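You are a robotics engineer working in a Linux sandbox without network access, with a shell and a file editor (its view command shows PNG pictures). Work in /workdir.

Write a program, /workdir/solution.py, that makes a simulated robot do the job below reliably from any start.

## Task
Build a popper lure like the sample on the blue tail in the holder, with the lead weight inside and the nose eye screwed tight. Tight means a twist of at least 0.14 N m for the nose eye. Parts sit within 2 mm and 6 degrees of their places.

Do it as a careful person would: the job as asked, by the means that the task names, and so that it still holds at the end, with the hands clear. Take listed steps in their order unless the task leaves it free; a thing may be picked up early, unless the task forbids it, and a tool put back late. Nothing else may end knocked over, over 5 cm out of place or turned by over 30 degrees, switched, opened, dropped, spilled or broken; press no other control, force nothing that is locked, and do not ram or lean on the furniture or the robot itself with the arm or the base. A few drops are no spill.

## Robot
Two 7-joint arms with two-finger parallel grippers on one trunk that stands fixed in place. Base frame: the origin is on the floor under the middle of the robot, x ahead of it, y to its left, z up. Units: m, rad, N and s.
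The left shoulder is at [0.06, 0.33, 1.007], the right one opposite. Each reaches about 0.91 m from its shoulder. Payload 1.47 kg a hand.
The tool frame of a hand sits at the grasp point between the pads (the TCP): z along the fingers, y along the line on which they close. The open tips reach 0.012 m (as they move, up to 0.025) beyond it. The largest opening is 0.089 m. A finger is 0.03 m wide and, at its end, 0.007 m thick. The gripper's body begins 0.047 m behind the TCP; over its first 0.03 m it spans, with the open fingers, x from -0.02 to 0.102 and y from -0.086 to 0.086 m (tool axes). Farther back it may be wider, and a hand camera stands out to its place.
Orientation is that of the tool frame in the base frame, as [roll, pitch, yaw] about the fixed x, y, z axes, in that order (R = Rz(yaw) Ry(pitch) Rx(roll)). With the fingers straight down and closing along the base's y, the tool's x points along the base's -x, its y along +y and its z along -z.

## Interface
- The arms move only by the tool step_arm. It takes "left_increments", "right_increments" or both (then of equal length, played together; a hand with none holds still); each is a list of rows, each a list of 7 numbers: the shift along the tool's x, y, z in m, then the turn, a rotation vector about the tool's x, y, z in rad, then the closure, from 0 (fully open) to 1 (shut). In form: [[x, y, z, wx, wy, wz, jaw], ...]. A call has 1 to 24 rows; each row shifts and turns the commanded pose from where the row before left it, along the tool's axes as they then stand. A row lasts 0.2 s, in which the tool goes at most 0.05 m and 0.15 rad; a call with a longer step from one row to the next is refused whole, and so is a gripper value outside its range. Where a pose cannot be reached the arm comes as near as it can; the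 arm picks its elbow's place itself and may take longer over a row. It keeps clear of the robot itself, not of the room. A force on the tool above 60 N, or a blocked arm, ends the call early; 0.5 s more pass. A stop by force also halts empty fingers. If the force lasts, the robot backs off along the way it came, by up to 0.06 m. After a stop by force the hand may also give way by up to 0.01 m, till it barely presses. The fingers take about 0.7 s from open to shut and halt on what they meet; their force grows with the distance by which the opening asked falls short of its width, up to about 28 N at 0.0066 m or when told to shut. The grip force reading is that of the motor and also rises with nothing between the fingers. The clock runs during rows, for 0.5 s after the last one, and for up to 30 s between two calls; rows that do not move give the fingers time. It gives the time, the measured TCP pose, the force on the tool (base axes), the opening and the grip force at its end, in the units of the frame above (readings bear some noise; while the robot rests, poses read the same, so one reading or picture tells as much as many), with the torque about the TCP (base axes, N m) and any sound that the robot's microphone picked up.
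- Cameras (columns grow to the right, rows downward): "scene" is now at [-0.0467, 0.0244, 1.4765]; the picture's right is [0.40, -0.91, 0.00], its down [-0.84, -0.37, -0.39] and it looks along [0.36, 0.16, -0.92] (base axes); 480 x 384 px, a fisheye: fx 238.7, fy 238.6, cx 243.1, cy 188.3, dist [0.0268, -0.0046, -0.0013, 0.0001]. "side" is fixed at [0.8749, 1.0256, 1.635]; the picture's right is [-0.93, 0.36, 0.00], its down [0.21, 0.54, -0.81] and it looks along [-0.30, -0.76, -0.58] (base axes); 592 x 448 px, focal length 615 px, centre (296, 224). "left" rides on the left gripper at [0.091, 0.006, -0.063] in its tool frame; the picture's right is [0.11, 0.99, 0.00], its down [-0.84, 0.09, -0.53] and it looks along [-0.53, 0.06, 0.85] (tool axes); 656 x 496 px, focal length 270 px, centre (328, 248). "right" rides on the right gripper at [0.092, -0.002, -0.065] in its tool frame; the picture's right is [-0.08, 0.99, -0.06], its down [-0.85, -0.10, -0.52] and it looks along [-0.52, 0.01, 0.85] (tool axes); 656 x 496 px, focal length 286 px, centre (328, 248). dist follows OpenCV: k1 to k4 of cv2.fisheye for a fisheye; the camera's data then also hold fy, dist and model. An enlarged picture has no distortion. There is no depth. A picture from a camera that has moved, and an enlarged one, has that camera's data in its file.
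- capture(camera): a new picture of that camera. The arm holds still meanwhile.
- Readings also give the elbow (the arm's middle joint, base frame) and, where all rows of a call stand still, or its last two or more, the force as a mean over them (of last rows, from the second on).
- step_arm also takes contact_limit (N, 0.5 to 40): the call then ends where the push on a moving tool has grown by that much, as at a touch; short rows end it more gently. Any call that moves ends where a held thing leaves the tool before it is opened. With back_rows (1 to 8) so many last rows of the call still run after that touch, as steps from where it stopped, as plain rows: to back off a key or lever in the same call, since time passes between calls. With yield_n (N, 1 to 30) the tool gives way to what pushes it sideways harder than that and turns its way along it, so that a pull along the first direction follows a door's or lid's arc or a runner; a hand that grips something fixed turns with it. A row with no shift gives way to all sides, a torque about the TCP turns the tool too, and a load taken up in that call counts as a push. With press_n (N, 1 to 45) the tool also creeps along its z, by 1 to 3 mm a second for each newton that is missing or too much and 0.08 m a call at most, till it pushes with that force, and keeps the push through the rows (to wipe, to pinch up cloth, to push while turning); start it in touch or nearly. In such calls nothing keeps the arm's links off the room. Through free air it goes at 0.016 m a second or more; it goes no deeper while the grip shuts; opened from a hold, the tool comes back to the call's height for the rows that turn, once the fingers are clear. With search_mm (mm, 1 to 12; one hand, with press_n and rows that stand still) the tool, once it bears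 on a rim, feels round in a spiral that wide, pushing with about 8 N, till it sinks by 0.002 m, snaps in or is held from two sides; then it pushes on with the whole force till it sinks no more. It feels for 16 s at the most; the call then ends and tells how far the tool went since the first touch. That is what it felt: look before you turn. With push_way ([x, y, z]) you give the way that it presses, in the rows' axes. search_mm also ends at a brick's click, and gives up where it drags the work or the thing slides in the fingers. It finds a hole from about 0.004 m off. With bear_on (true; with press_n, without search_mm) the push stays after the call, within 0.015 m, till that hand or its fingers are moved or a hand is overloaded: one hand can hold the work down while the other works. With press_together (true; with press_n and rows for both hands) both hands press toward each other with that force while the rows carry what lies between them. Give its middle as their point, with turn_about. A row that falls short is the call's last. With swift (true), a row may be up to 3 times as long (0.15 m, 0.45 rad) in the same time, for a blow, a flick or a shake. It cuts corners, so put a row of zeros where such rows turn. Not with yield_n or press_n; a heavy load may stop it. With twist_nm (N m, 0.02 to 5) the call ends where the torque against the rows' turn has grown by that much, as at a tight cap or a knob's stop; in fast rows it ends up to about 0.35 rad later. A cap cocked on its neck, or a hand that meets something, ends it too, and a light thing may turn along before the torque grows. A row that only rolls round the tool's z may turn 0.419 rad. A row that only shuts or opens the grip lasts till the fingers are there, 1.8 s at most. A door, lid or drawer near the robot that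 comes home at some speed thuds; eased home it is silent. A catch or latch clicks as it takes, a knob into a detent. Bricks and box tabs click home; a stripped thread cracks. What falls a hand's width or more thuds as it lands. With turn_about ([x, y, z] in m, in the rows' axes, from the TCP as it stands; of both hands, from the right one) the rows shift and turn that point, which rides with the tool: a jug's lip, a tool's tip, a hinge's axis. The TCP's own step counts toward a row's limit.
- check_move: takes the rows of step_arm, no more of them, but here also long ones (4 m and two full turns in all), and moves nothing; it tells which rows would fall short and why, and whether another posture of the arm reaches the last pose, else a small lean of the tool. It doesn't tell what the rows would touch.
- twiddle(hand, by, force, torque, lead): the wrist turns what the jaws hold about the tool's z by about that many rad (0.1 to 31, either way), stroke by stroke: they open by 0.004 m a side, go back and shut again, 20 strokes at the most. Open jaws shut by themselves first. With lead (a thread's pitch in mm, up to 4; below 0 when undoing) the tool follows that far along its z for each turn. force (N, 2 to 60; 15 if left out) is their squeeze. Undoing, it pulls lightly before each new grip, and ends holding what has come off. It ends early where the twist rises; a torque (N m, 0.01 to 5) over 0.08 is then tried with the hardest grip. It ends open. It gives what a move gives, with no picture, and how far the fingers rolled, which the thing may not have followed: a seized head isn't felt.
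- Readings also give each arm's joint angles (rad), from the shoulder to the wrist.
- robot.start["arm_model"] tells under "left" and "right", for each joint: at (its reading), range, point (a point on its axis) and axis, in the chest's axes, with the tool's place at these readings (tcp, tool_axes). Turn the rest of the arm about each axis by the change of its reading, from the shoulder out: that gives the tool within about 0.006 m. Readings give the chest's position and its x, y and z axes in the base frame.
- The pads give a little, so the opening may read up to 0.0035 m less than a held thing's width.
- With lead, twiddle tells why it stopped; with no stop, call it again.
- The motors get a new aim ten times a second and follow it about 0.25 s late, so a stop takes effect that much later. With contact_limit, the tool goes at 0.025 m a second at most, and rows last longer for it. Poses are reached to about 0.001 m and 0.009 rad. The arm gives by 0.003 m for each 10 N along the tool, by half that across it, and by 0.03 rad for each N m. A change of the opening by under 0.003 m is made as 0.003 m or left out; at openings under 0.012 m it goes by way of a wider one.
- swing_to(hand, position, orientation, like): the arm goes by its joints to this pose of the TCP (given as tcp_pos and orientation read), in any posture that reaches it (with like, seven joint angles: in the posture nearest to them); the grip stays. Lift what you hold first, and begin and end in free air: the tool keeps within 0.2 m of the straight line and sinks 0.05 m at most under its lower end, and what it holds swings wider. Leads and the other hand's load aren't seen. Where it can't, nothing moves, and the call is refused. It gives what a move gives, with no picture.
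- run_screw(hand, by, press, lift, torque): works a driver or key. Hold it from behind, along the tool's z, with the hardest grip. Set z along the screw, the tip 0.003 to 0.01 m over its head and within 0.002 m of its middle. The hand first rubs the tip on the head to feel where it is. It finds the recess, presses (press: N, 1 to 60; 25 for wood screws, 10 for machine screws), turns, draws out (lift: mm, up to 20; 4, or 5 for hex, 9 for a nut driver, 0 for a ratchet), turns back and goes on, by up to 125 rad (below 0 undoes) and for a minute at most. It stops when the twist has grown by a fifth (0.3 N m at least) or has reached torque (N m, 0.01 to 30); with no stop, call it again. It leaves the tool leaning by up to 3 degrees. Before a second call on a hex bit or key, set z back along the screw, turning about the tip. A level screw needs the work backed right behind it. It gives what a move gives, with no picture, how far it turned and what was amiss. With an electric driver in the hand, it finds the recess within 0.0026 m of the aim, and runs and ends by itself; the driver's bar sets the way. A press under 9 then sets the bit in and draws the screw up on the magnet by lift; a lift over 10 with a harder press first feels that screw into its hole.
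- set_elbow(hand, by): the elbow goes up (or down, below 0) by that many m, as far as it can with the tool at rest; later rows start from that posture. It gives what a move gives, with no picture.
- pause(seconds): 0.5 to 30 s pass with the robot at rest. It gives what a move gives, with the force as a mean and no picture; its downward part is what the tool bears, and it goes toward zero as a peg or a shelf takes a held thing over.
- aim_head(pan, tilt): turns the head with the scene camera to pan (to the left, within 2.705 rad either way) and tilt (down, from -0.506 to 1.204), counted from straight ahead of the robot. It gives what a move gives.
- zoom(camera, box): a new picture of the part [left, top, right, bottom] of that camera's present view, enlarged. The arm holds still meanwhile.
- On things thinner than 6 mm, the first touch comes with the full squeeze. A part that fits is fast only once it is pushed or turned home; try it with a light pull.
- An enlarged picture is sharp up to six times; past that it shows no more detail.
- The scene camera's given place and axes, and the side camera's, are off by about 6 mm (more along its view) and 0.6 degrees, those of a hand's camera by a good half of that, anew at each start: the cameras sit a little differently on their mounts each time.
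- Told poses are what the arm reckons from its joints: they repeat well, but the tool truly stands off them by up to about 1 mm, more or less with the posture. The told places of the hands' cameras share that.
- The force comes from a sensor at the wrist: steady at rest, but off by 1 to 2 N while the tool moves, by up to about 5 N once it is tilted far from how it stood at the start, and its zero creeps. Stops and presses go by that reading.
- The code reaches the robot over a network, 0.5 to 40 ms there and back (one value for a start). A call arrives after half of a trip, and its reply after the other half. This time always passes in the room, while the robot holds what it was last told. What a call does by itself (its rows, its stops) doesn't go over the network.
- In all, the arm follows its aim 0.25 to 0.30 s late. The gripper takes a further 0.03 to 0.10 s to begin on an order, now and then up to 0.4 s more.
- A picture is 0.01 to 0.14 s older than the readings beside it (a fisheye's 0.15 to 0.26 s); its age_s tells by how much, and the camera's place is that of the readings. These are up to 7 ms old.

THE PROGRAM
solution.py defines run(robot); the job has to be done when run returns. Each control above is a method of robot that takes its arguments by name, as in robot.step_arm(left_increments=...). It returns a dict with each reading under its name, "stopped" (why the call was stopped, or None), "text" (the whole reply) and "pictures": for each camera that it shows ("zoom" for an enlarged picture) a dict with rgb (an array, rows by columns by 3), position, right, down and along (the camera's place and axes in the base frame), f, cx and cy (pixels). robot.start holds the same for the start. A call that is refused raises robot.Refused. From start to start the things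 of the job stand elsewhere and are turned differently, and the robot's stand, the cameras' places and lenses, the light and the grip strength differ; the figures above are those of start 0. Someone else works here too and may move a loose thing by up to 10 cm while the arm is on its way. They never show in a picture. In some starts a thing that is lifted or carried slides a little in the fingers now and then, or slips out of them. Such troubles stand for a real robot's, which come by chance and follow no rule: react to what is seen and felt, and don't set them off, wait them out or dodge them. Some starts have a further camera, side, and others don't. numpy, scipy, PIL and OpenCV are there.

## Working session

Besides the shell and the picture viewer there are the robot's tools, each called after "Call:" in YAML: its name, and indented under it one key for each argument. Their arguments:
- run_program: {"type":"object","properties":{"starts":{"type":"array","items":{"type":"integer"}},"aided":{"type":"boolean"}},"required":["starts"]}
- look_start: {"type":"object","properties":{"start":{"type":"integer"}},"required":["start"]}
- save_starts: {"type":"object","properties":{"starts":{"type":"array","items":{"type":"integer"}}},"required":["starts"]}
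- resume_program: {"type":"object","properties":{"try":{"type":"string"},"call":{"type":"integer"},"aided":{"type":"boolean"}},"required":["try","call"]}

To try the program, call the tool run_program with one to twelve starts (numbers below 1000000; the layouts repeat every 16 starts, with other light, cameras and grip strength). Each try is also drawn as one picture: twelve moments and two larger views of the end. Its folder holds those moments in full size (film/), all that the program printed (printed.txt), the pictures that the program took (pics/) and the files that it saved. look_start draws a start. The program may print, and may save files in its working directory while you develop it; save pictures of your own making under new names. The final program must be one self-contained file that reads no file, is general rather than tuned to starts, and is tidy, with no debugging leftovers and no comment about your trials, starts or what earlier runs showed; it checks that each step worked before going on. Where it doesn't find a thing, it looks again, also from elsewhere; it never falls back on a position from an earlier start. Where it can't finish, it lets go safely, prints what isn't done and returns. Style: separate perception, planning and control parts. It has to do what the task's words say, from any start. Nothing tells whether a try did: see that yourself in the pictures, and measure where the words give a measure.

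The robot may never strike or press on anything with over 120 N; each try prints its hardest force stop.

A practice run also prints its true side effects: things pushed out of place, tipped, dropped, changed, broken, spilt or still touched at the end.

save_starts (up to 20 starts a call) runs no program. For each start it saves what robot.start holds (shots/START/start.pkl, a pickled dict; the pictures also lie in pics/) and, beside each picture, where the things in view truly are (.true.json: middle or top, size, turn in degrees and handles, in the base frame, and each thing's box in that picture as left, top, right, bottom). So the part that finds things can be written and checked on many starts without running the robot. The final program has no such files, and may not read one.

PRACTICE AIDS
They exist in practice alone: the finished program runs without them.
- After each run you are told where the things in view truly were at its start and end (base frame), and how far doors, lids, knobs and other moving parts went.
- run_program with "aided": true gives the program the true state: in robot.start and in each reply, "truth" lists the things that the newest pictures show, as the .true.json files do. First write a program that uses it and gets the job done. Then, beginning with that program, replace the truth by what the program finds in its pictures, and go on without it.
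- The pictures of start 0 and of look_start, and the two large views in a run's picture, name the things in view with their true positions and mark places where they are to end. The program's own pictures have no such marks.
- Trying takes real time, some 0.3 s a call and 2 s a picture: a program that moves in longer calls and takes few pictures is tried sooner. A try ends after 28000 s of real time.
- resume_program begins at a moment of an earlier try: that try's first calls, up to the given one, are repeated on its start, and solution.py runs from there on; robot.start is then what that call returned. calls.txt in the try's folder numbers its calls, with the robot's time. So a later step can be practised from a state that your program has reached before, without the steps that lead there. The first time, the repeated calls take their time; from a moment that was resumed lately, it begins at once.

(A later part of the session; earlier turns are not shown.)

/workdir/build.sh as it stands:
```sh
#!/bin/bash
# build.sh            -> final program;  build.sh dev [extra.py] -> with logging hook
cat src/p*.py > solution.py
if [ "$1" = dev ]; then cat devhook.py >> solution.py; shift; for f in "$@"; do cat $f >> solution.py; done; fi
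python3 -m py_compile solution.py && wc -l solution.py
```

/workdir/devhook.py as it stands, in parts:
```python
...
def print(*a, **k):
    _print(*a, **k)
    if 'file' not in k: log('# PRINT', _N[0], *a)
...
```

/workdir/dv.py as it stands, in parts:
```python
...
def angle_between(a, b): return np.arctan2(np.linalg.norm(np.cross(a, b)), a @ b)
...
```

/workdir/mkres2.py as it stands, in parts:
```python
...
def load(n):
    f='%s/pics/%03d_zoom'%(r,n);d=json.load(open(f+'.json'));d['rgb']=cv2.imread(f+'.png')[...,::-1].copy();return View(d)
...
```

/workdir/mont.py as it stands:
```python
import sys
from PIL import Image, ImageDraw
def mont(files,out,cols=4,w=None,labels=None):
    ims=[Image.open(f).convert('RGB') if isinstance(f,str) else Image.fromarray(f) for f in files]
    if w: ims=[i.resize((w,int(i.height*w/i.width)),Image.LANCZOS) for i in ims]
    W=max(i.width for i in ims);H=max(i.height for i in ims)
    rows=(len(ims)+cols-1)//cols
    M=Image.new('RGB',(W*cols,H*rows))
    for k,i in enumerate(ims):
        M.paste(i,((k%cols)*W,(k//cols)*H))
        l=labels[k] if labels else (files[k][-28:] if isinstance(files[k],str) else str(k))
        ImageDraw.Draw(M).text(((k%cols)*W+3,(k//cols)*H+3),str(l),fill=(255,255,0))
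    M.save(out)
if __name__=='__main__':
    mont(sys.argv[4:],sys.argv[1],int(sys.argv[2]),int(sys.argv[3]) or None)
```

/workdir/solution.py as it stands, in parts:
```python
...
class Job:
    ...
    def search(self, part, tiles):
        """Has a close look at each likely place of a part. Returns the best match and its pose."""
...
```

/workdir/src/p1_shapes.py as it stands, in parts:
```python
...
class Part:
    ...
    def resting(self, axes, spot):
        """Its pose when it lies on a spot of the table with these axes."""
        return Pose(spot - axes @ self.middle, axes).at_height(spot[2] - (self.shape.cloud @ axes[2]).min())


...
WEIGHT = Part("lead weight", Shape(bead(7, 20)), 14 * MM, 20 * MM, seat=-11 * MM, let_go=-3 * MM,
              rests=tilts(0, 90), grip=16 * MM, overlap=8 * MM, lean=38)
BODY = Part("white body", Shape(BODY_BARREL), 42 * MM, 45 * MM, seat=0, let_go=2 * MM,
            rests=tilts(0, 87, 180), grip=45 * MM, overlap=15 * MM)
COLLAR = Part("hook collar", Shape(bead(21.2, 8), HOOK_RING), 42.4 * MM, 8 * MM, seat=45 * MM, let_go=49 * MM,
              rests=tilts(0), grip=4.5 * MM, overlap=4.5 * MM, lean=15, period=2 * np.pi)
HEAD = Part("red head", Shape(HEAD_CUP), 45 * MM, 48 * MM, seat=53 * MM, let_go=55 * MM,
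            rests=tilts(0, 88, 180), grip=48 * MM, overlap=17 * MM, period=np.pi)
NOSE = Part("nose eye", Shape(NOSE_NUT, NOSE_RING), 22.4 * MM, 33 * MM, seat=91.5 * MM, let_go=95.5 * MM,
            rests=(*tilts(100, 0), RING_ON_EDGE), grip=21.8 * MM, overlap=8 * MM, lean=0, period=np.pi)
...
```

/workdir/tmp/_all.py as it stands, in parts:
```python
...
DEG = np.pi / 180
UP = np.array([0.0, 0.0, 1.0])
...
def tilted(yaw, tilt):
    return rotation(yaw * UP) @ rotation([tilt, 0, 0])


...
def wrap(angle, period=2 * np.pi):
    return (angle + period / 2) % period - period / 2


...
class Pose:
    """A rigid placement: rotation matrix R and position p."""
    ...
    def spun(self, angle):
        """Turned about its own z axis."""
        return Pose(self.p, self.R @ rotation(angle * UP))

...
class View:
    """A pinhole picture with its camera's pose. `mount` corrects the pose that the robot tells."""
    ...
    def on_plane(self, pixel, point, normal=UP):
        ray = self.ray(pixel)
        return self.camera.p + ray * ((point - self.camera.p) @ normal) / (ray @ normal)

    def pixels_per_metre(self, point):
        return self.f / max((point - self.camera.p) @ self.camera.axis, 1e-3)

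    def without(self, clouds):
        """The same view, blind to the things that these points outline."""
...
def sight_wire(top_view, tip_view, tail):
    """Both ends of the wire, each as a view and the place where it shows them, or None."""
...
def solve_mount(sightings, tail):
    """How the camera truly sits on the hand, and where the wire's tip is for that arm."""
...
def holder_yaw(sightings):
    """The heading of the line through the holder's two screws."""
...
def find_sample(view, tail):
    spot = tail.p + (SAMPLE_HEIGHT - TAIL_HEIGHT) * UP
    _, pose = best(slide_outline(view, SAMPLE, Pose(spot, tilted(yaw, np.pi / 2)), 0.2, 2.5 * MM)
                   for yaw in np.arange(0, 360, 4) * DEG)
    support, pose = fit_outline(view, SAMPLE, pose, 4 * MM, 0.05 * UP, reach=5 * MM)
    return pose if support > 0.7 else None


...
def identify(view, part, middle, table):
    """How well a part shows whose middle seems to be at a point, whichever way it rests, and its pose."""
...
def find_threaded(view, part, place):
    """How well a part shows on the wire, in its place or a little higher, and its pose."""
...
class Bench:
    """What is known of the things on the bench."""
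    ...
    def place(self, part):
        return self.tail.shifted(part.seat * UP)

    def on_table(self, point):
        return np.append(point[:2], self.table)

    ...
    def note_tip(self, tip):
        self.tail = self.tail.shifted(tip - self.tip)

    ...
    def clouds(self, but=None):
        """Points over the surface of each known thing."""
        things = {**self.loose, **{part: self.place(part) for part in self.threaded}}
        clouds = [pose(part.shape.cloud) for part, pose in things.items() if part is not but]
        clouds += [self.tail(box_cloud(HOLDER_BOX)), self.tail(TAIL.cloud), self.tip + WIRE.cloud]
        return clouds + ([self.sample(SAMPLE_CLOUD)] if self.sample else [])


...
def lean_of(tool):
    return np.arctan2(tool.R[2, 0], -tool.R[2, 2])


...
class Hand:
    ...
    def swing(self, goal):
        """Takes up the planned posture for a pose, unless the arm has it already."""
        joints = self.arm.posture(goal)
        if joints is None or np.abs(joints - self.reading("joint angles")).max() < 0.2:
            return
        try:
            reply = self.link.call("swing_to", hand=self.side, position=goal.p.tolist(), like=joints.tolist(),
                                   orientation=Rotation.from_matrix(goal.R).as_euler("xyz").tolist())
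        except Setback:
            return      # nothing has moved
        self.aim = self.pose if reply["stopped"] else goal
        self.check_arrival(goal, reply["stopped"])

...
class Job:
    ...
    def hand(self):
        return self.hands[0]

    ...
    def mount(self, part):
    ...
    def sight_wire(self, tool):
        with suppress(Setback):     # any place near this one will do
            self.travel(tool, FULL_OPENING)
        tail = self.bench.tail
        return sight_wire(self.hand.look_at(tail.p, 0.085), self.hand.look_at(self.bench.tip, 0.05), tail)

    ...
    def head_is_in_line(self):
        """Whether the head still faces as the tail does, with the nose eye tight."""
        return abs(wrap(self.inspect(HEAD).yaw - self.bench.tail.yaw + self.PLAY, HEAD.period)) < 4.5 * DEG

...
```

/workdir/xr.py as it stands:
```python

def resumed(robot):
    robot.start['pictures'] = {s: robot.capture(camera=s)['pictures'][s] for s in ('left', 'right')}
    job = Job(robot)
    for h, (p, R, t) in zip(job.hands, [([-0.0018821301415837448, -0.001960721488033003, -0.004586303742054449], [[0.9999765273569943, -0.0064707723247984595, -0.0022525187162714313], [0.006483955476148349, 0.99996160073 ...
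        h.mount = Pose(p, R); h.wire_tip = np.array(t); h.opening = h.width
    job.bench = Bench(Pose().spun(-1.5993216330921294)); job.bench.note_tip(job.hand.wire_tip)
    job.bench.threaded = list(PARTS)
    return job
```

Call:
run_program:
  starts: [224,225,226,227,228,229,230,231,232,233,234,235]

```text
start 224: the program ran to its end; ended at 761 s after 469 calls; force stops 0; side effects: none; picture: runs/039_start224/film.png
truly, at the start (base frame, m): lead weight middle [0.562, 0.246, 0.812], turned -33.0 degrees; white lure body middle [0.62, 0.04, 0.825], turned 171.0 degrees; silver hook collar middle [0.639, 0.351, 0.806], turned 175.0 degrees; red lure head middle [0.732, 0.314, 0.826], turned -65.0 degrees; nose eye middle [0.633, 0.176, 0.807], turned 55.0 degrees; blue lure tail middle [0.684, 0.125, 0.89], turned -89.0 degrees; lure sample middle [0.769, 0.133, 0.827], turned -99.0 degrees; green fishing float middle [0.589, 0.091, 0.679], turned -103.0 degrees
truly, at the end (base frame, m): lead weight middle [0.684, 0.125, 0.874], turned -35.0 degrees; white lure body middle [0.684, 0.125, 0.898], turned 169.0 degrees; silver hook collar middle [0.684, 0.12, 0.924], turned -91.0 degrees; red lure head middle [0.684, 0.125, 0.952], turned -90.0 degrees; nose eye middle [0.684, 0.125, 0.983], turned -7.0 degrees
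truly, parts that move: tackle drawer slides from 0 (shut) to 320 (open) mm: 45.3 at the start, 45.3 to 45.3 on the way, 45.3 at the end; tool drawer slides from 0 (shut) to 320 (open) mm: 0 at the start, 0 to 0 on the way, 0 at the end
The lure is built and its nose eye is tight.

start 225: the program ran to its end; ended at 676 s after 430 calls; force stops 0; side effects: none; picture: runs/039_start225/film.png
truly, at the start (base frame, m): lead weight middle [0.703, 0.148, 0.803], turned -109.0 degrees; white lure body middle [0.637, 0.184, 0.816], turned -162.0 degrees; silver hook collar middle [0.621, 0.088, 0.797], turned -102.0 degrees; red lure head middle [0.59, -0.01, 0.817], turned -119.0 degrees; nose eye middle [0.571, -0.084, 0.798], turned 79.0 degrees; blue lure tail middle [0.697, 0.041, 0.881], turned -89.0 degrees
truly, at the end (base frame, m): lead weight middle [0.697, 0.041, 0.865], turned -112.0 degrees; white lure body middle [0.697, 0.041, 0.889], turned 149.0 degrees; silver hook collar middle [0.697, 0.037, 0.915], turned -91.0 degrees; red lure head middle [0.697, 0.041, 0.943], turned -91.0 degrees; nose eye middle [0.697, 0.041, 0.975], turned 26.0 degrees
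truly, parts that move: tackle drawer slides from 0 (shut) to 320 (open) mm: 0 at the start, 0 to 0 on the way, 0 at the end
The lure is built and its nose eye is tight.

start 226: the program ran to its end; ended at 774 s after 474 calls; force stops 0; side effects: none; picture: runs/039_start226/film.png
truly, at the start (base frame, m): lead weight middle [0.713, 0.147, 0.811], turned 79.0 degrees; white lure body middle [0.581, -0.16, 0.824], turned 137.0 degrees; silver hook collar middle [0.672, 0.086, 0.805], turned -172.0 degrees; red lure head middle [0.655, -0.154, 0.825], turned -21.0 degrees; nose eye middle [0.575, 0.045, 0.806], turned -31.0 degrees
truly, at the end (base frame, m): lead weight middle [0.686, -0.022, 0.873], turned 60.0 degrees; white lure body middle [0.686, -0.022, 0.897], turned 121.0 degrees; silver hook collar middle [0.687, -0.026, 0.923], turned -90.0 degrees; red lure head middle [0.686, -0.021, 0.951], turned -90.0 degrees; nose eye middle [0.686, -0.022, 0.983], turned -14.0 degrees
truly, parts that move: tackle drawer slides from 0 (shut) to 320 (open) mm: 0 at the start, 0 to 0 on the way, 0 at the end
The lure is built and its nose eye is tight.

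start 227: the program ran to its end; ended at 770 s after 476 calls; force stops 0; side effects: none; picture: runs/039_start227/film.png
truly, at the start (base frame, m): lead weight middle [0.511, 0.235, 0.811], turned 0.0 degrees; white lure body middle [0.537, 0.082, 0.824], turned -58.0 degrees; silver hook collar middle [0.612, 0.156, 0.805], turned 178.0 degrees; red lure head middle [0.593, 0.268, 0.825], turned -13.0 degrees; nose eye middle [0.544, -0.077, 0.806], turned 40.0 degrees; blue lure tail middle [0.639, 0.073, 0.889], turned -88.0 degrees
truly, at the end (base frame, m): lead weight middle [0.639, 0.072, 0.873], turned -7.0 degrees; white lure body middle [0.64, 0.072, 0.897], turned -41.0 degrees; silver hook collar middle [0.64, 0.067, 0.923], turned -88.0 degrees; red lure head middle [0.639, 0.072, 0.951], turned -88.0 degrees; nose eye middle [0.639, 0.072, 0.983], turned 55.0 degrees
truly, parts that move: tackle drawer slides from 0 (shut) to 320 (open) mm: 39.8 at the start, 39.8 to 39.8 on the way, 39.8 at the end; tool drawer slides from 0 (shut) to 320 (open) mm: 0 at the start, 0 to 0 on the way, 0 at the end
Setback with the white body: the fingers did not get hold of it.
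The lure is built and its nose eye is tight.

start 228: the program ran to its end; ended at 883 s after 571 calls; force stops 0; side effects: none; picture: runs/039_start228/film.png
truly, at the start (base frame, m): lead weight middle [0.526, 0.161, 0.806], turned 103.0 degrees; white lure body middle [0.637, -0.129, 0.819], turned 49.0 degrees; silver hook collar middle [0.574, 0.039, 0.8], turned 10.0 degrees; red lure head middle [0.514, -0.177, 0.82], turned -52.0 degrees; nose eye middle [0.584, 0.092, 0.801], turned -167.0 degrees; blue lure tail middle [0.62, -0.065, 0.884], turned -93.0 degrees
truly, at the end (base frame, m): lead weight middle [0.62, -0.064, 0.868], turned 72.0 degrees; white lure body middle [0.62, -0.064, 0.892], turned 19.0 degrees; silver hook collar middle [0.619, -0.069, 0.918], turned -97.0 degrees; red lure head middle [0.62, -0.064, 0.946], turned 80.0 degrees; nose eye middle [0.62, -0.065, 0.978], turned 49.0 degrees
truly, parts that move: tackle drawer slides from 0 (shut) to 320 (open) mm: 28.4 at the start, 28.4 to 28.4 on the way, 28.4 at the end; tool drawer slides from 0 (shut) to 320 (open) mm: 50.1 at the start, 50.1 to 50.1 on the way, 50.1 at the end
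The lure is built and its nose eye is tight.

start 229: the program ran to its end; ended at 756 s after 465 calls; force stops 0; side effects: none; picture: runs/039_start229/film.png
truly, at the start (base frame, m): lead weight middle [0.514, 0.032, 0.801], turned -34.0 degrees; white lure body middle [0.506, 0.135, 0.814], turned -46.0 degrees; silver hook collar middle [0.623, 0.262, 0.795], turned 102.0 degrees; red lure head middle [0.552, 0.215, 0.815], turned -38.0 degrees; nose eye middle [0.643, -0.049, 0.796], turned 76.0 degrees; blue lure tail middle [0.619, 0.081, 0.879], turned -83.0 degrees
truly, at the end (base frame, m): lead weight middle [0.619, 0.08, 0.863], turned -30.0 degrees; white lure body middle [0.619, 0.08, 0.887], turned -30.0 degrees; silver hook collar middle [0.62, 0.076, 0.913], turned -85.0 degrees; red lure head middle [0.62, 0.08, 0.941], turned -84.0 degrees; nose eye middle [0.619, 0.081, 0.972], turned 59.0 degrees
truly, parts that move: tackle drawer slides from 0 (shut) to 320 (open) mm: 0 at the start, 0 to 0 on the way, 0 at the end; degreaser bottle trigger turns from 0 (shut) to 20 (open) degrees: -0 at the start, -0 to -0 on the way, -0 at the end; tool drawer slides from 0 (shut) to 320 (open) mm: 0 at the start, 0 to 0 on the way, 0 at the end
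Setback with the white body: it is no longer where it was.
The lure is built and its nose eye is tight.

start 230: the program ran to its end; ended at 1024 s after 698 calls; force stops 0; side effects: none; picture: runs/039_start230/film.png
truly, at the start (base frame, m): lead weight middle [0.519, 0.081, 0.809], turned 120.0 degrees; white lure body middle [0.529, -0.015, 0.822], turned 11.0 degrees; silver hook collar middle [0.528, 0.207, 0.803], turned 84.0 degrees; red lure head middle [0.66, 0.254, 0.823], turned 3.0 degrees; nose eye middle [0.545, 0.045, 0.804], turned -153.0 degrees; blue lure tail middle [0.629, 0.061, 0.887], turned -86.0 degrees
truly, at the end (base frame, m): lead weight middle [0.63, 0.061, 0.871], turned 104.0 degrees; white lure body middle [0.63, 0.061, 0.895], turned 0.0 degrees; silver hook collar middle [0.63, 0.056, 0.921], turned -86.0 degrees; red lure head middle [0.63, 0.06, 0.949], turned -85.0 degrees; nose eye middle [0.63, 0.06, 0.981], turned 40.0 degrees
truly, parts that move: tackle drawer slides from 0 (shut) to 320 (open) mm: 0 at the start, 0 to 0 on the way, 0 at the end; tool drawer slides from 0 (shut) to 320 (open) mm: 35 at the start, 35 to 35 on the way, 35 at the end
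Setback with the lead weight: it is no longer where it was.
Setback with the nose eye: it turns without end.
The lure is built and its nose eye is tight.

start 231: the program ran to its end; ended at 944 s after 1107 calls; force stops 0; side effects: popper body on the floor; picture: runs/039_start231/film.png
truly, at the start (base frame, m): lead weight middle [0.58, 0.038, 0.802], turned -28.0 degrees; white lure body middle [0.637, -0.052, 0.814], turned -128.0 degrees; silver hook collar middle [0.572, 0.171, 0.796], turned -111.0 degrees; red lure head middle [0.636, 0.207, 0.816], turned 88.0 degrees; nose eye middle [0.535, 0.04, 0.797], turned -156.0 degrees; blue lure tail middle [0.652, 0.072, 0.88], turned -89.0 degrees
truly, at the end (base frame, m): lead weight middle [0.652, 0.072, 0.864], turned -21.0 degrees; white lure body middle [1.135, -0.758, 0.014], turned -129.0 degrees; silver hook collar middle [0.572, 0.171, 0.796], turned -111.0 degrees; red lure head middle [0.636, 0.207, 0.816], turned 88.0 degrees; nose eye middle [0.535, 0.04, 0.797], turned -156.0 degrees
truly, parts that move: tackle drawer slides from 0 (shut) to 320 (open) mm: 0 at the start, 0 to 0 on the way, 0 at the end
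Setback with the white body: it slipped out of the fingers.
Setback with the white body: it is not to be seen.
Setback with the white body: it is not to be seen.
Setback with the white body: it is no longer where it was.
Setback with the white body: it is not to be seen.
Setback with the white body: no grip on it leads to the wire.
Setback with the white body: it is no longer where it was.
Setback with the white body: no grip on it leads to the wire.
Setback with the white body: no grip on it leads to the wire.
Setback with the white body: no grip on it leads to the wire.
Setback with the white body: it is not to be seen.
Setback with the white body: it is not to be seen.
Stopped: the white body could not be mounted.
Not mounted: white body, hook collar, red head, nose eye

start 232: the program ran to its end; ended at 807 s after 495 calls; force stops 0; side effects: none; picture: runs/039_start232/film.png
truly, at the start (base frame, m): lead weight middle [0.608, 0.325, 0.816], turned 130.0 degrees; white lure body middle [0.664, 0.014, 0.829], turned -178.0 degrees; silver hook collar middle [0.578, 0.202, 0.81], turned 178.0 degrees; red lure head middle [0.564, 0.019, 0.83], turned 22.0 degrees; nose eye middle [0.696, -0.049, 0.811], turned -68.0 degrees; blue lure tail middle [0.654, 0.093, 0.894], turned -88.0 degrees
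truly, at the end (base frame, m): lead weight middle [0.654, 0.093, 0.878], turned 100.0 degrees; white lure body middle [0.654, 0.094, 0.902], turned -119.0 degrees; silver hook collar middle [0.653, 0.089, 0.928], turned -93.0 degrees; red lure head middle [0.653, 0.094, 0.956], turned -91.0 degrees; nose eye middle [0.654, 0.093, 0.988], turned -21.0 degrees
truly, parts that move: tackle drawer slides from 0 (shut) to 320 (open) mm: 0 at the start, 0 to 0 on the way, 0 at the end; tool drawer slides from 0 (shut) to 320 (open) mm: 0 at the start, 0 to 0 on the way, 0 at the end
The lure is built and its nose eye is tight.

start 233: the program ran to its end; ended at 710 s after 444 calls; force stops 0; side effects: none; picture: runs/039_start233/film.png
truly, at the start (base frame, m): lead weight middle [0.71, 0.237, 0.8], turned 3.0 degrees; white lure body middle [0.619, 0.034, 0.813], turned -94.0 degrees; silver hook collar middle [0.705, 0.049, 0.794], turned 169.0 degrees; red lure head middle [0.642, 0.26, 0.814], turned -88.0 degrees; nose eye middle [0.651, 0.337, 0.795], turned 111.0 degrees
truly, at the end (base frame, m): lead weight middle [0.714, 0.135, 0.862], turned -6.0 degrees; white lure body middle [0.713, 0.135, 0.886], turned -57.0 degrees; silver hook collar middle [0.713, 0.13, 0.912], turned -88.0 degrees; red lure head middle [0.714, 0.135, 0.94], turned -86.0 degrees; nose eye middle [0.714, 0.135, 0.972], turned 114.0 degrees
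truly, parts that move: tackle drawer slides from 0 (shut) to 320 (open) mm: 0 at the start, 0 to 0 on the way, 0 at the end; tool drawer slides from 0 (shut) to 320 (open) mm: 40 at the start, 40 to 40 on the way, 40 at the end
The lure is built and its nose eye is tight.

start 234: the program ran to its end; ended at 873 s after 524 calls; force stops 0; side effects: none; picture: runs/039_start234/film.png
truly, at the start (base frame, m): lead weight middle [0.68, -0.24, 0.81], turned -138.0 degrees; white lure body middle [0.617, 0.159, 0.823], turned 127.0 degrees; silver hook collar middle [0.603, -0.037, 0.804], turned -75.0 degrees; red lure head middle [0.712, 0.066, 0.824], turned 10.0 degrees; nose eye middle [0.643, -0.13, 0.805], turned 153.0 degrees; blue lure tail middle [0.707, -0.106, 0.888], turned -93.0 degrees
truly, at the end (base frame, m): lead weight middle [0.707, -0.106, 0.872], turned -135.0 degrees; white lure body middle [0.708, -0.106, 0.896], turned 111.0 degrees; silver hook collar middle [0.707, -0.11, 0.922], turned -95.0 degrees; red lure head middle [0.707, -0.105, 0.95], turned 85.0 degrees; nose eye middle [0.707, -0.106, 0.981], turned 50.0 degrees
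truly, parts that move: tackle drawer slides from 0 (shut) to 320 (open) mm: 0 at the start, 0 to 0 on the way, 0 at the end; tool drawer slides from 0 (shut) to 320 (open) mm: 0 at the start, 0 to 0 on the way, 0 at the end; drive head switch turns from 0 (shut) to 48 (open) degrees: -0 at the start, -0 to -0 on the way, -0 at the end
Setback with the white body: it slipped out of the fingers.
The lure is built and its nose eye is tight.

start 235: the program ran to its end; ended at 781 s after 478 calls; force stops 0; side effects: none; picture: runs/039_start235/film.png
truly, at the start (base frame, m): lead weight middle [0.706, 0.138, 0.803], turned 154.0 degrees; white lure body middle [0.683, -0.061, 0.815], turned -57.0 degrees; silver hook collar middle [0.698, 0.202, 0.797], turned 151.0 degrees; red lure head middle [0.6, -0.05, 0.817], turned 135.0 degrees; nose eye middle [0.642, 0.09, 0.797], turned 67.0 degrees; blue lure tail middle [0.71, 0.045, 0.881], turned -93.0 degrees
truly, at the end (base frame, m): lead weight middle [0.71, 0.045, 0.865], turned 162.0 degrees; white lure body middle [0.71, 0.045, 0.888], turned -48.0 degrees; silver hook collar middle [0.71, 0.04, 0.915], turned -96.0 degrees; red lure head middle [0.71, 0.045, 0.942], turned 85.0 degrees; nose eye middle [0.71, 0.045, 0.974], turned 52.0 degrees
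truly, parts that move: tackle drawer slides from 0 (shut) to 320 (open) mm: 0 at the start, 0 to 0 on the way, 0 at the end
The lure is built and its nose eye is tight.
```

```bash
cd /workdir; cat x8.py; tail -3 runs/039_start228/calls.txt; echo; awk '{print $1,$4}' runs/039_start230/calls.txt | awk '$2!="step_arm"' | awk '$1>270' | tr '\n' ';' | sed 's/ zoom/z/g; s/ pause/p/g; s/ swing_to/s/g'; echo; awk '{print $1,$4}' runs/039_start231/calls.txt | awk '$2!="step_arm"' | awk '$1>120 && $1<260' | tr '\n' ';' | sed 's/ zoom/z/g; s/ pause/p/g; s/ swing_to/s/g'
```

```text
def _run(robot):
    robot.start['pictures'] = {s: robot.capture(camera=s)['pictures'][s] for s in ('left', 'right')}
    job = Job(robot)
    job.bench = Bench(Pose(np.array(TAILMID) + [0, 0, -0.0145]).spun(-np.pi / 2))
    job.bench.threaded = list(PARTS)
569 879.9 s step_arm
570 882.2 s step_arm
571 883.2 s swing_to

273p;274z;281p;282z;283z;291p;292z;582s;584p;585z;640p;641z;645s;647s;664s;666p;667z;688p;689z;693p;694z;698s;
128s;129p;130 capture;131z;132z;133z;134z;135z;136z;137z;138z;139z;140z;141z;142z;143z;144z;145z;146z;147z;148z;149z;150z;151z;152z;153z;154z;155z;156z;157z;158z;159z;160z;161z;162z;163z;164z;165z;166z;167z;168z;169z;170z;171z;172z;174s;176p;177 capture;178z;179z;180z;181z;182z;183z;184z;185z;186z;187z;188z;189z;190z;191z;192z;193z;194z;195z;196z;197z;198z;199z;202s;203p;204 capture;205z;206z;207z;208z;209z;210z;211z;212z;213z;214z;215z;216z;217z;218z;219z;220z;221z;222z;223z;224z;225z;226z;228s;230p;231 capture;232z;233z;234z;235z;236z;237z;238z;239z;240z;241z;242z;243z;244z;245z;246z;247z;248z;249z;250z;251z;252z;253z;257p;258z;
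```

View /workdir/runs/039_start231/film.png

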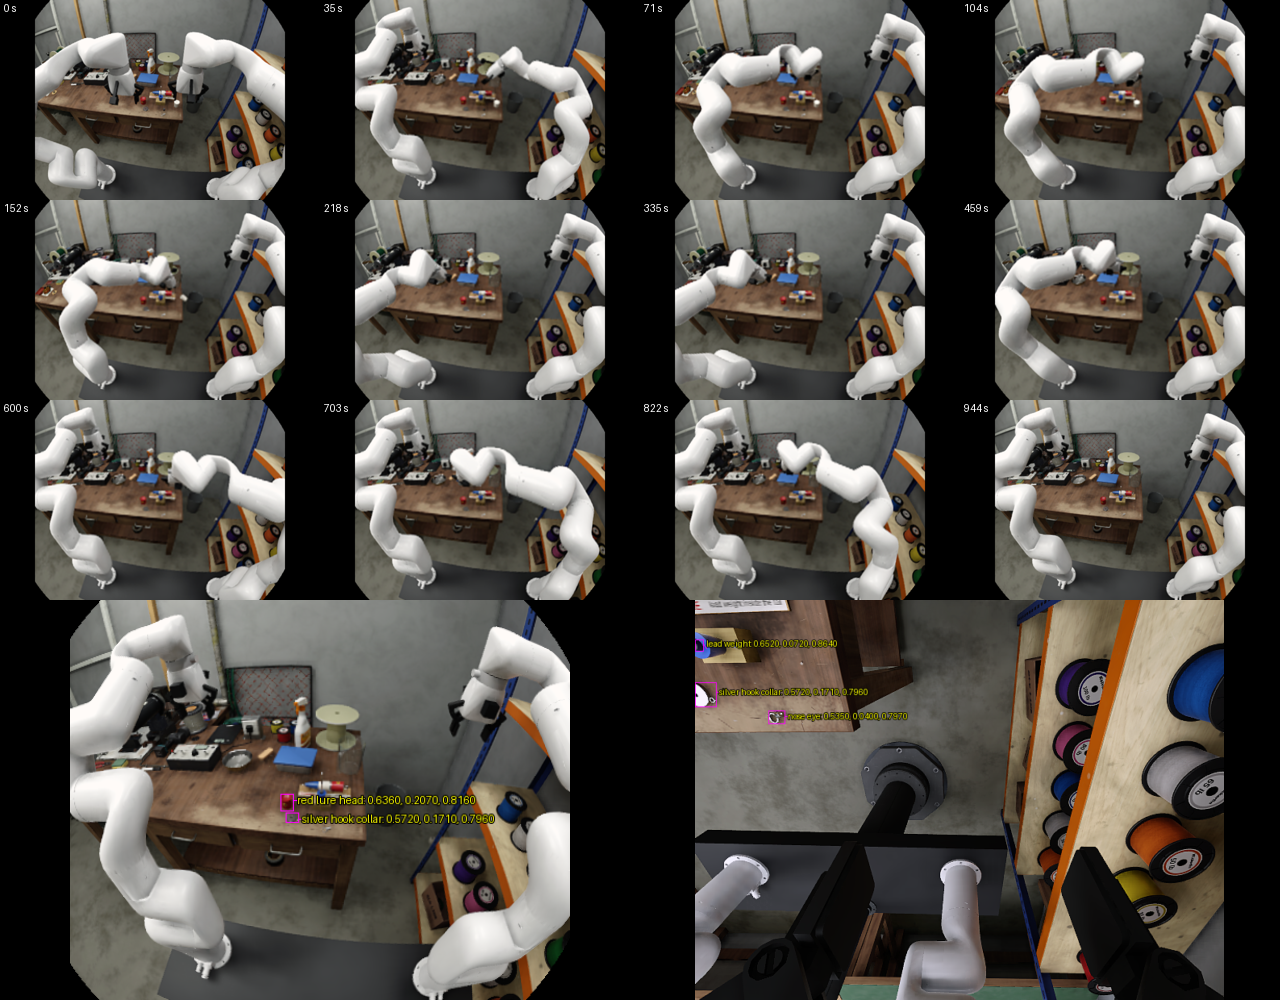

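```bash
cd /workdir && export PYTHONPATH=$PYTHONPATH:.:tmp OMP_NUM_THREADS=1 && cat > tmp/rp.py <<'E'
from dv import *
import json,os
def ld(r,n,kind='zoom',mount=Pose()):
    f='%s/pics/%03d_%s'%(r,n,kind);d=json.load(open(f+'.json'));d['rgb']=cv2.imread(f+'.png')[...,::-1].copy();return View(d,mount)
def nums(r,kind='zoom'): return sorted(int(f.split('/')[-1].split('_')[0]) for f in glob.glob(r+'/pics/*_%s.png'%kind))
def calib(r,mid,last=75):
    tail=Pose(np.array(mid)-[0,0,.0145]).spun(-np.pi/2);N=nums(r)
    pairs=[n for n in N if n+1 in N and n-1 not in N and n+2 not in N and 11<n<last];out=[]
    for ns in (pairs[:5],pairs[-5:]):
        S=[s for s in (sight_wire(ld(r,n),ld(r,n+1),tail) for n in ns) if s]
        m,tip=solve_mount(S,tail);yaw=tail.yaw+wrap(holder_yaw(S)-tail.yaw,np.pi)
        b=Bench(Pose().spun(yaw));b.note_tip(tip);out.append((m,b));print(ns,len(S),tip*1e3,round(yaw/DEG,1))
    return out
E
cat > tmp/q20.py <<'E'
from rp import *
r='runs/039_start230';C=calib(r,[.629,.061,.887]);print([n for n in nums(r) if n>265]);ims=[]
for n in [n for n in nums(r) if n>288][:-1]:
    res=[(*find_threaded(ld(r,n,mount=m),NOSE,b.place(NOSE)),m,b) for m,b in C];s,p,m,b=max(res,key=lambda x:x[0])
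    print(n,'%.2f'%s,'excess %.1f'%((p.p[2]-b.place(NOSE).p[2])*1e3),'yaw %.0f'%(p.yaw/DEG));ims.append(cv2.resize(ld(r,n).rgb,(328,248)))
mont(ims,'tmp/m.png',3)
E
python3 tmp/q20.py
cat > tmp/q21.py <<'E'
from rp import *
r='runs/039_start231';m,b=calib(r,[.652,.072,.88])[1];b.threaded=[WEIGHT]
L=nums(r,'left');print(L)
b.sample=find_sample(ld(r,L[2],'left',m),b.tail)
for part,p,yaw,t in((COLLAR,[.574,.176],-111,0),(HEAD,[.636,.207],0,0)): b.loose[part]=part.resting(tilted(yaw*DEG,t),b.on_table(np.array(p)))
for n in nums(r):
    if not 130<n<420: continue
    v=ld(r,n,mount=m);c=v.on_plane(v.size/2,(b.table+.021)*UP)
    if v.pixels_per_metre(c)<3500: continue
    s,p=identify(v.without(b.clouds()),BODY,c,b.table)
    if s>.39: print(n,'%.2f'%s,np.round(p(BODY.middle)*1e3,1),'tilt %.0f'%(angle_between(p.axis,UP)/DEG))
E
time python3 tmp/q21.py
```

```text
[15, 22, 29, 37, 44] 5 [629.47  60.09 972.23] -85.3
[37, 44, 56, 63, 71] 5 [629.54  60.48 972.85] -85.3
[271, 290, 307, 314, 323, 324, 333, 640, 698, 725, 747, 752]
290 0.30 excess -2.4 yaw -0
307 0.32 excess -2.7 yaw -1
314 0.00 excess 0.0 yaw -85
323 0.24 excess 3.5 yaw 6
324 0.00 excess -3.9 yaw 5
333 0.70 excess 2.0 yaw -84
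640 0.68 excess -0.1 yaw -59
698 0.70 excess -0.7 yaw -90
725 0.69 excess 1.2 yaw 63
747 0.70 excess 1.1 yaw 39
[15, 23, 31, 39, 47] 5 [651.9   72.19 964.7 ] -89.1
[39, 47, 60, 67, 74] 5 [651.34  72.3  960.66] -89.3
[0, 96, 154, 206, 235, 264, 313, 344, 371, 399, 447, 478, 505, 532]
240 0.39 [579.9 174.  810.2] tilt 0
246 0.51 [717.1 138.7 807.5] tilt 87
249 0.42 [ 637.7 -159.5  807.5] tilt 87
250 0.39 [580.  174.1 810.2] tilt 0
253 0.39 [868.1 122.6 807.5] tilt 87
255 0.52 [717.1 138.7 807.5] tilt 87
269 0.42 [572.9 164.9 810.2] tilt 0
271 0.53 [ 528.7 -172.4  807.5] tilt 87
272 0.51 [ 528.7 -172.7  807.5] tilt 87
277 0.53 [ 528.8 -172.4  807.5] tilt 87
278 0.40 [572.8 165.  810.2] tilt 0
280 0.53 [ 528.7 -172.4  807.5] tilt 87
281 0.48 [ 528.7 -172.9  807.5] tilt 87
285 0.40 [572.7 164.8 810.2] tilt 0
287 0.54 [ 528.7 -172.3  807.5] tilt 87
376 0.41 [580.1 174.3 810.2] tilt 0
385 0.40 [ 637.4 -158.7  807.5] tilt 87
390 0.39 [ 586.2 -168.1  807.5] tilt 87
392 0.39 [864.4 123.2 807.5] tilt 87
394 0.42 [ 637.5 -158.7  807.5] tilt 87
404 0.40 [573.2 165.5 810.2] tilt 0
406 0.52 [ 528.9 -171.6  807.5] tilt 87
407 0.53 [ 528.9 -171.   807.5] tilt 87
410 0.41 [573.1 165.4 810.2] tilt 0
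413 0.52 [ 528.9 -171.6  807.5] tilt 87
414 0.40 [573.2 165.5 810.2] tilt 0
416 0.52 [ 528.9 -171.6  807.5] tilt 87
417 0.52 [ 528.9 -171.   807.5] tilt 87
real	1m8.321s
user	1m7.312s
sys	0m0.624s
```

View /workdir/tmp/m.png

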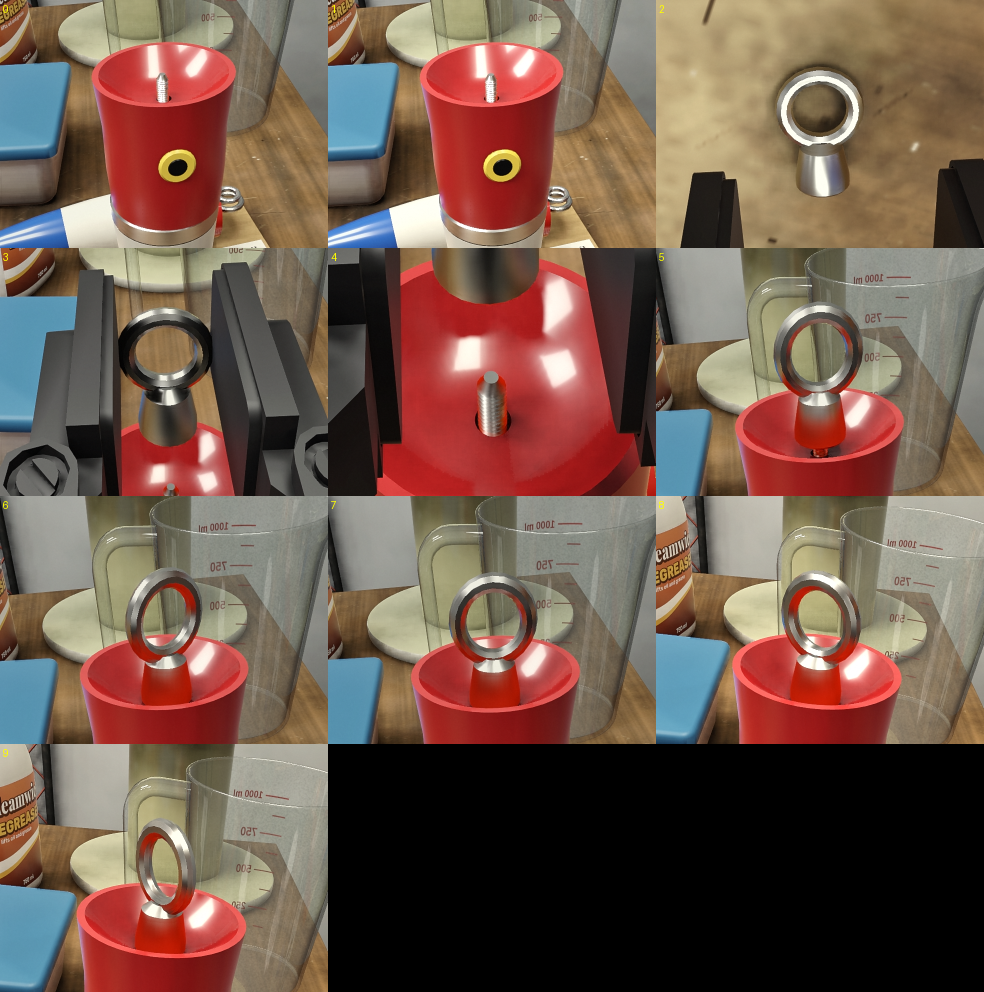

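```bash
cd /workdir && export PYTHONPATH=$PYTHONPATH:.:tmp OMP_NUM_THREADS=1 && python3 mkres2.py runs/039_start230 .629 .061 .887 92 && sed -i 's/last=75/last=92/' tmp/rp.py && python3 tmp/q20.py | tail -5 && python3 - <<'E'
import json
for n in (333,640,698): print(n,json.load(open('runs/039_start230/pics/%d_zoom.json'%n)))
E
cat x9.py; ls runs/039_start230/pics | grep -E "left|right" | tr '\n' ' '
```

```text
[15, 22, 29, 37, 44] 5 [1.57 1.98 0.89] [629.47  60.09 972.23] -85.34975670916788
[56, 63, 71, 78, 85] 5 [ 0.37  0.08 -1.88] [629.75  60.08 973.34] -85.30025861673774
333 0.70 excess 2.0 yaw -84
640 0.68 excess 0.2 yaw -59
698 0.71 excess -0.4 yaw 90
725 0.69 excess 1.5 yaw 63
747 0.70 excess 1.3 yaw 39
333 {'position': [0.4809, 0.0669, 1.0401], 'right': [-0.018, -0.9989, -0.0427], 'down': [-0.7368, 0.0421, -0.6748], 'along': [0.6759, 0.0193, -0.7367], 'f': 1125.6, 'cx': 291.2, 'cy': 830.0, 'age_s': 0.038}
640 {'position': [0.481, 0.0669, 1.0401], 'right': [-0.02, -0.9986, -0.0484], 'down': [-0.7354, 0.0476, -0.6759], 'along': [0.6773, 0.022, -0.7353], 'f': 1125.6, 'cx': 294.5, 'cy': 830.0, 'age_s': 0.029}
698 {'position': [0.4814, 0.0674, 1.0411], 'right': [-0.0235, -0.9987, -0.0449], 'down': [-0.7359, 0.0476, -0.6753], 'along': [0.6766, 0.0172, -0.7361], 'f': 1134.8, 'cx': 294.3, 'cy': 830.0, 'age_s': 0.054}
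def _run(robot):
    job = resumed(robot)
    print('in line', job.head_is_in_line())
    job.loosen(); job.mount(HEAD); job.mount(NOSE)
    print('in line', job.head_is_in_line())
000_left.json 000_left.png 000_right.json 000_right.png 008_right.json 008_right.png 093_left.json 093_left.png 116_left.json 116_left.png 
```

```bash
cd /workdir && cat > x11.py <<'E'
def _run(robot):
    job = resumed(robot)
    job.hands.sort(key=lambda h: -lean_of(h.pose)); job.bench.note_tip(job.hand.wire_tip)
    job.to_do = [NOSE]
    job.mount(NOSE)
    print('mounted; head in line', job.head_is_in_line())
E
./build.sh dev xr.py x11.py
```

```text
1793 solution.py
```

Call:
resume_program:
  try: "039_start230"
  call: 291

```text
start 230: the program ran to its end; ended at 1039 s after 427 calls; force stops 0; side effects: none; picture: runs/040_start230/film.png
truly, at the start (base frame, m): lead weight middle [0.519, 0.081, 0.809], turned 120.0 degrees; white lure body middle [0.529, -0.015, 0.822], turned 11.0 degrees; silver hook collar middle [0.528, 0.207, 0.803], turned 84.0 degrees; red lure head middle [0.66, 0.254, 0.823], turned 3.0 degrees; nose eye middle [0.545, 0.045, 0.804], turned -153.0 degrees; blue lure tail middle [0.629, 0.061, 0.887], turned -86.0 degrees
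truly, at the end (base frame, m): lead weight middle [0.63, 0.06, 0.871], turned 103.0 degrees; white lure body middle [0.63, 0.06, 0.895], turned -1.0 degrees; silver hook collar middle [0.63, 0.056, 0.921], turned -86.0 degrees; red lure head middle [0.629, 0.06, 0.949], turned -86.0 degrees; nose eye middle [0.63, 0.06, 0.981], turned 65.0 degrees; blue lure tail middle [0.63, 0.06, 0.887], turned -88.0 degrees; lure sample middle [0.716, 0.095, 0.824], turned -77.0 degrees; tackle drawer middle [0.662, 0.185, 0.68], slid to 0.0 (shut 0.0, open 0.32); blue tub lid middle [0.842, 0.22, 0.856], turned -90.0 degrees; white rinse tub middle [0.842, 0.22, 0.829], turned -90.0 degrees; measuring jug middle [0.921, 0.011, 0.872], turned 91.0 degrees
truly, parts that move: tackle drawer slides from 0 (shut) to 320 (open) mm: 0 at the start, 0 to 0 on the way, 0 at the end; tool drawer slides from 0 (shut) to 320 (open) mm: 35 at the start, 35 to 35 on the way, 35 at the end
Setback with the nose eye: it turns without end.
mounted; head in line True
```

```bash
cd /workdir && cp tmp/final_v4.py solution.py; R=$(ls -d runs/*_start230 | tail -1); grep -E "find_threaded|PRINT" $R/log.txt | cut -c1-200; python3 - $R <<'E'
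import sys,re
L=[l for l in open(sys.argv[1]+'/log.txt') if not l.startswith('   J')]
w=[]
for l in L:
    m=re.search(r' w([\d.]+) g ([\d.-]+)',l)
    if m and float(m[2])>10: w.append(m[1])
    if 'STROKE' in l: print('/'.join(w[:2]),l.split()[4],end=' | ');w=[]
E
```

```text
# 6 find_threaded v6 nose eye P([629.8  60.1 964.8] yaw-85.3 tilt0.0) => [0.704, P([630.6  60.2 968.7] yaw-85.1 tilt0.3)] 0.3s
# PRINT 294 Setback with the nose eye: it turns without end.
# 301 find_threaded v301 nose eye P([629.8  60.1 964.8] yaw-85.3 tilt0.0) => [0.693, P([630.2  60.1 965.5] yaw-47.4 tilt0.2)] 0.3s
# 391 find_threaded v391 nose eye P([629.8  60.1 964.8] yaw-85.3 tilt0.0) => [0.725, P([630.8  59.9 964.7] yaw-88.7 tilt0.3)] 0.3s
# 414 find_threaded v414 nose eye P([629.8  60.1 964.8] yaw-85.3 tilt0.0) => [0.688, P([630.6  59.9 964.7] yaw64.2 tilt0.3)] 0.3s
# 419 find_threaded v419 red head P([629.8  60.1 926.3] yaw-85.3 tilt0.0) => [0.686, P([630.2  60.  926. ] yaw94.1 tilt0.0)] 0.2s
# PRINT 419 mounted; head in line True
22.4/22.4 -0.011 | 22.4/22.4 -0.010 | 4.3/4.3 0.041 | 4.3/4.3 0.023 | 22.4/22.4 0.031 | 22.4/22.4 -0.021 | 4.3/4.3 -0.000 | 4.3/4.3 0.021 | 4.3/4.3 -0.042 | 22.1/22.1 0.031 | 22.1/22.1 0.020 | 22.1/22.1 -0.031 | 4.3/4.3 0.041 | 4.3/4.3 -0.020 | 22.1/22.1 0.021 | 22.1/22.1 -0.000 | 4.3/4.3 0.020 | 4.3/4.3 0.009 | 22.1/22.1 0.061 | 22.1/22.1 0.052 | 22.1/22.1 -0.012 | 4.3/4.3 0.022 | 4.3/4.3 0.020 | 4.3/4.3 -0.052 | 22.4/22.4 0.000 | 22.4/22.4 0.061 | 22.4/22.4 0.018 | 4.3/4.3 0.051 | 4.3/4.3 -0.001 | 22.4/22.4 0.052 | 22.4/22.4 -0.000 | 22.4/22.4 -0.011 | 4.3/4.3 0.000 | 4.3/4.3 0.010 | 4.3/4.3 0.073 | 22.1/22.1 0.001 | 22.1/22.1 0.061 | 22.1/22.1 -0.032 | 4.3/4.3 0.001 | 4.3/4.3 -0.031 | 4.3/4.3 0.050 | 22.1/22.1 0.020 | 22.1/22.1 -0.051 | 4.3/4.3 0.052 | 4.3/4.3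 -0.001 | 4.3/4.3 -0.011 | 22.1/22.1 -0.011 | 22.4/22.4 -0.001 | 4.3/4.3 -0.042 | 4.3/4.3 0.031 | 4.3/4.3 0.012 | 22.4/22.4 -0.020 | 22.4/22.4 -0.011 | 22.4/22.4 0.041 | 4.3/4.3 0.042 | 4.3/4.3 0.010 | 4.3/4.3 -0.041 | 22.4/22.4 0.010 | 22.4/22.4 0.040 | 22.4/22.4 0.042 | 4.3/4.3 0.040 | 4.3/4.3 0.051 | 4.3/4.3 0.039 | 22.4/22.4 0.131 | 4.3/4.3 0.213 | 
```

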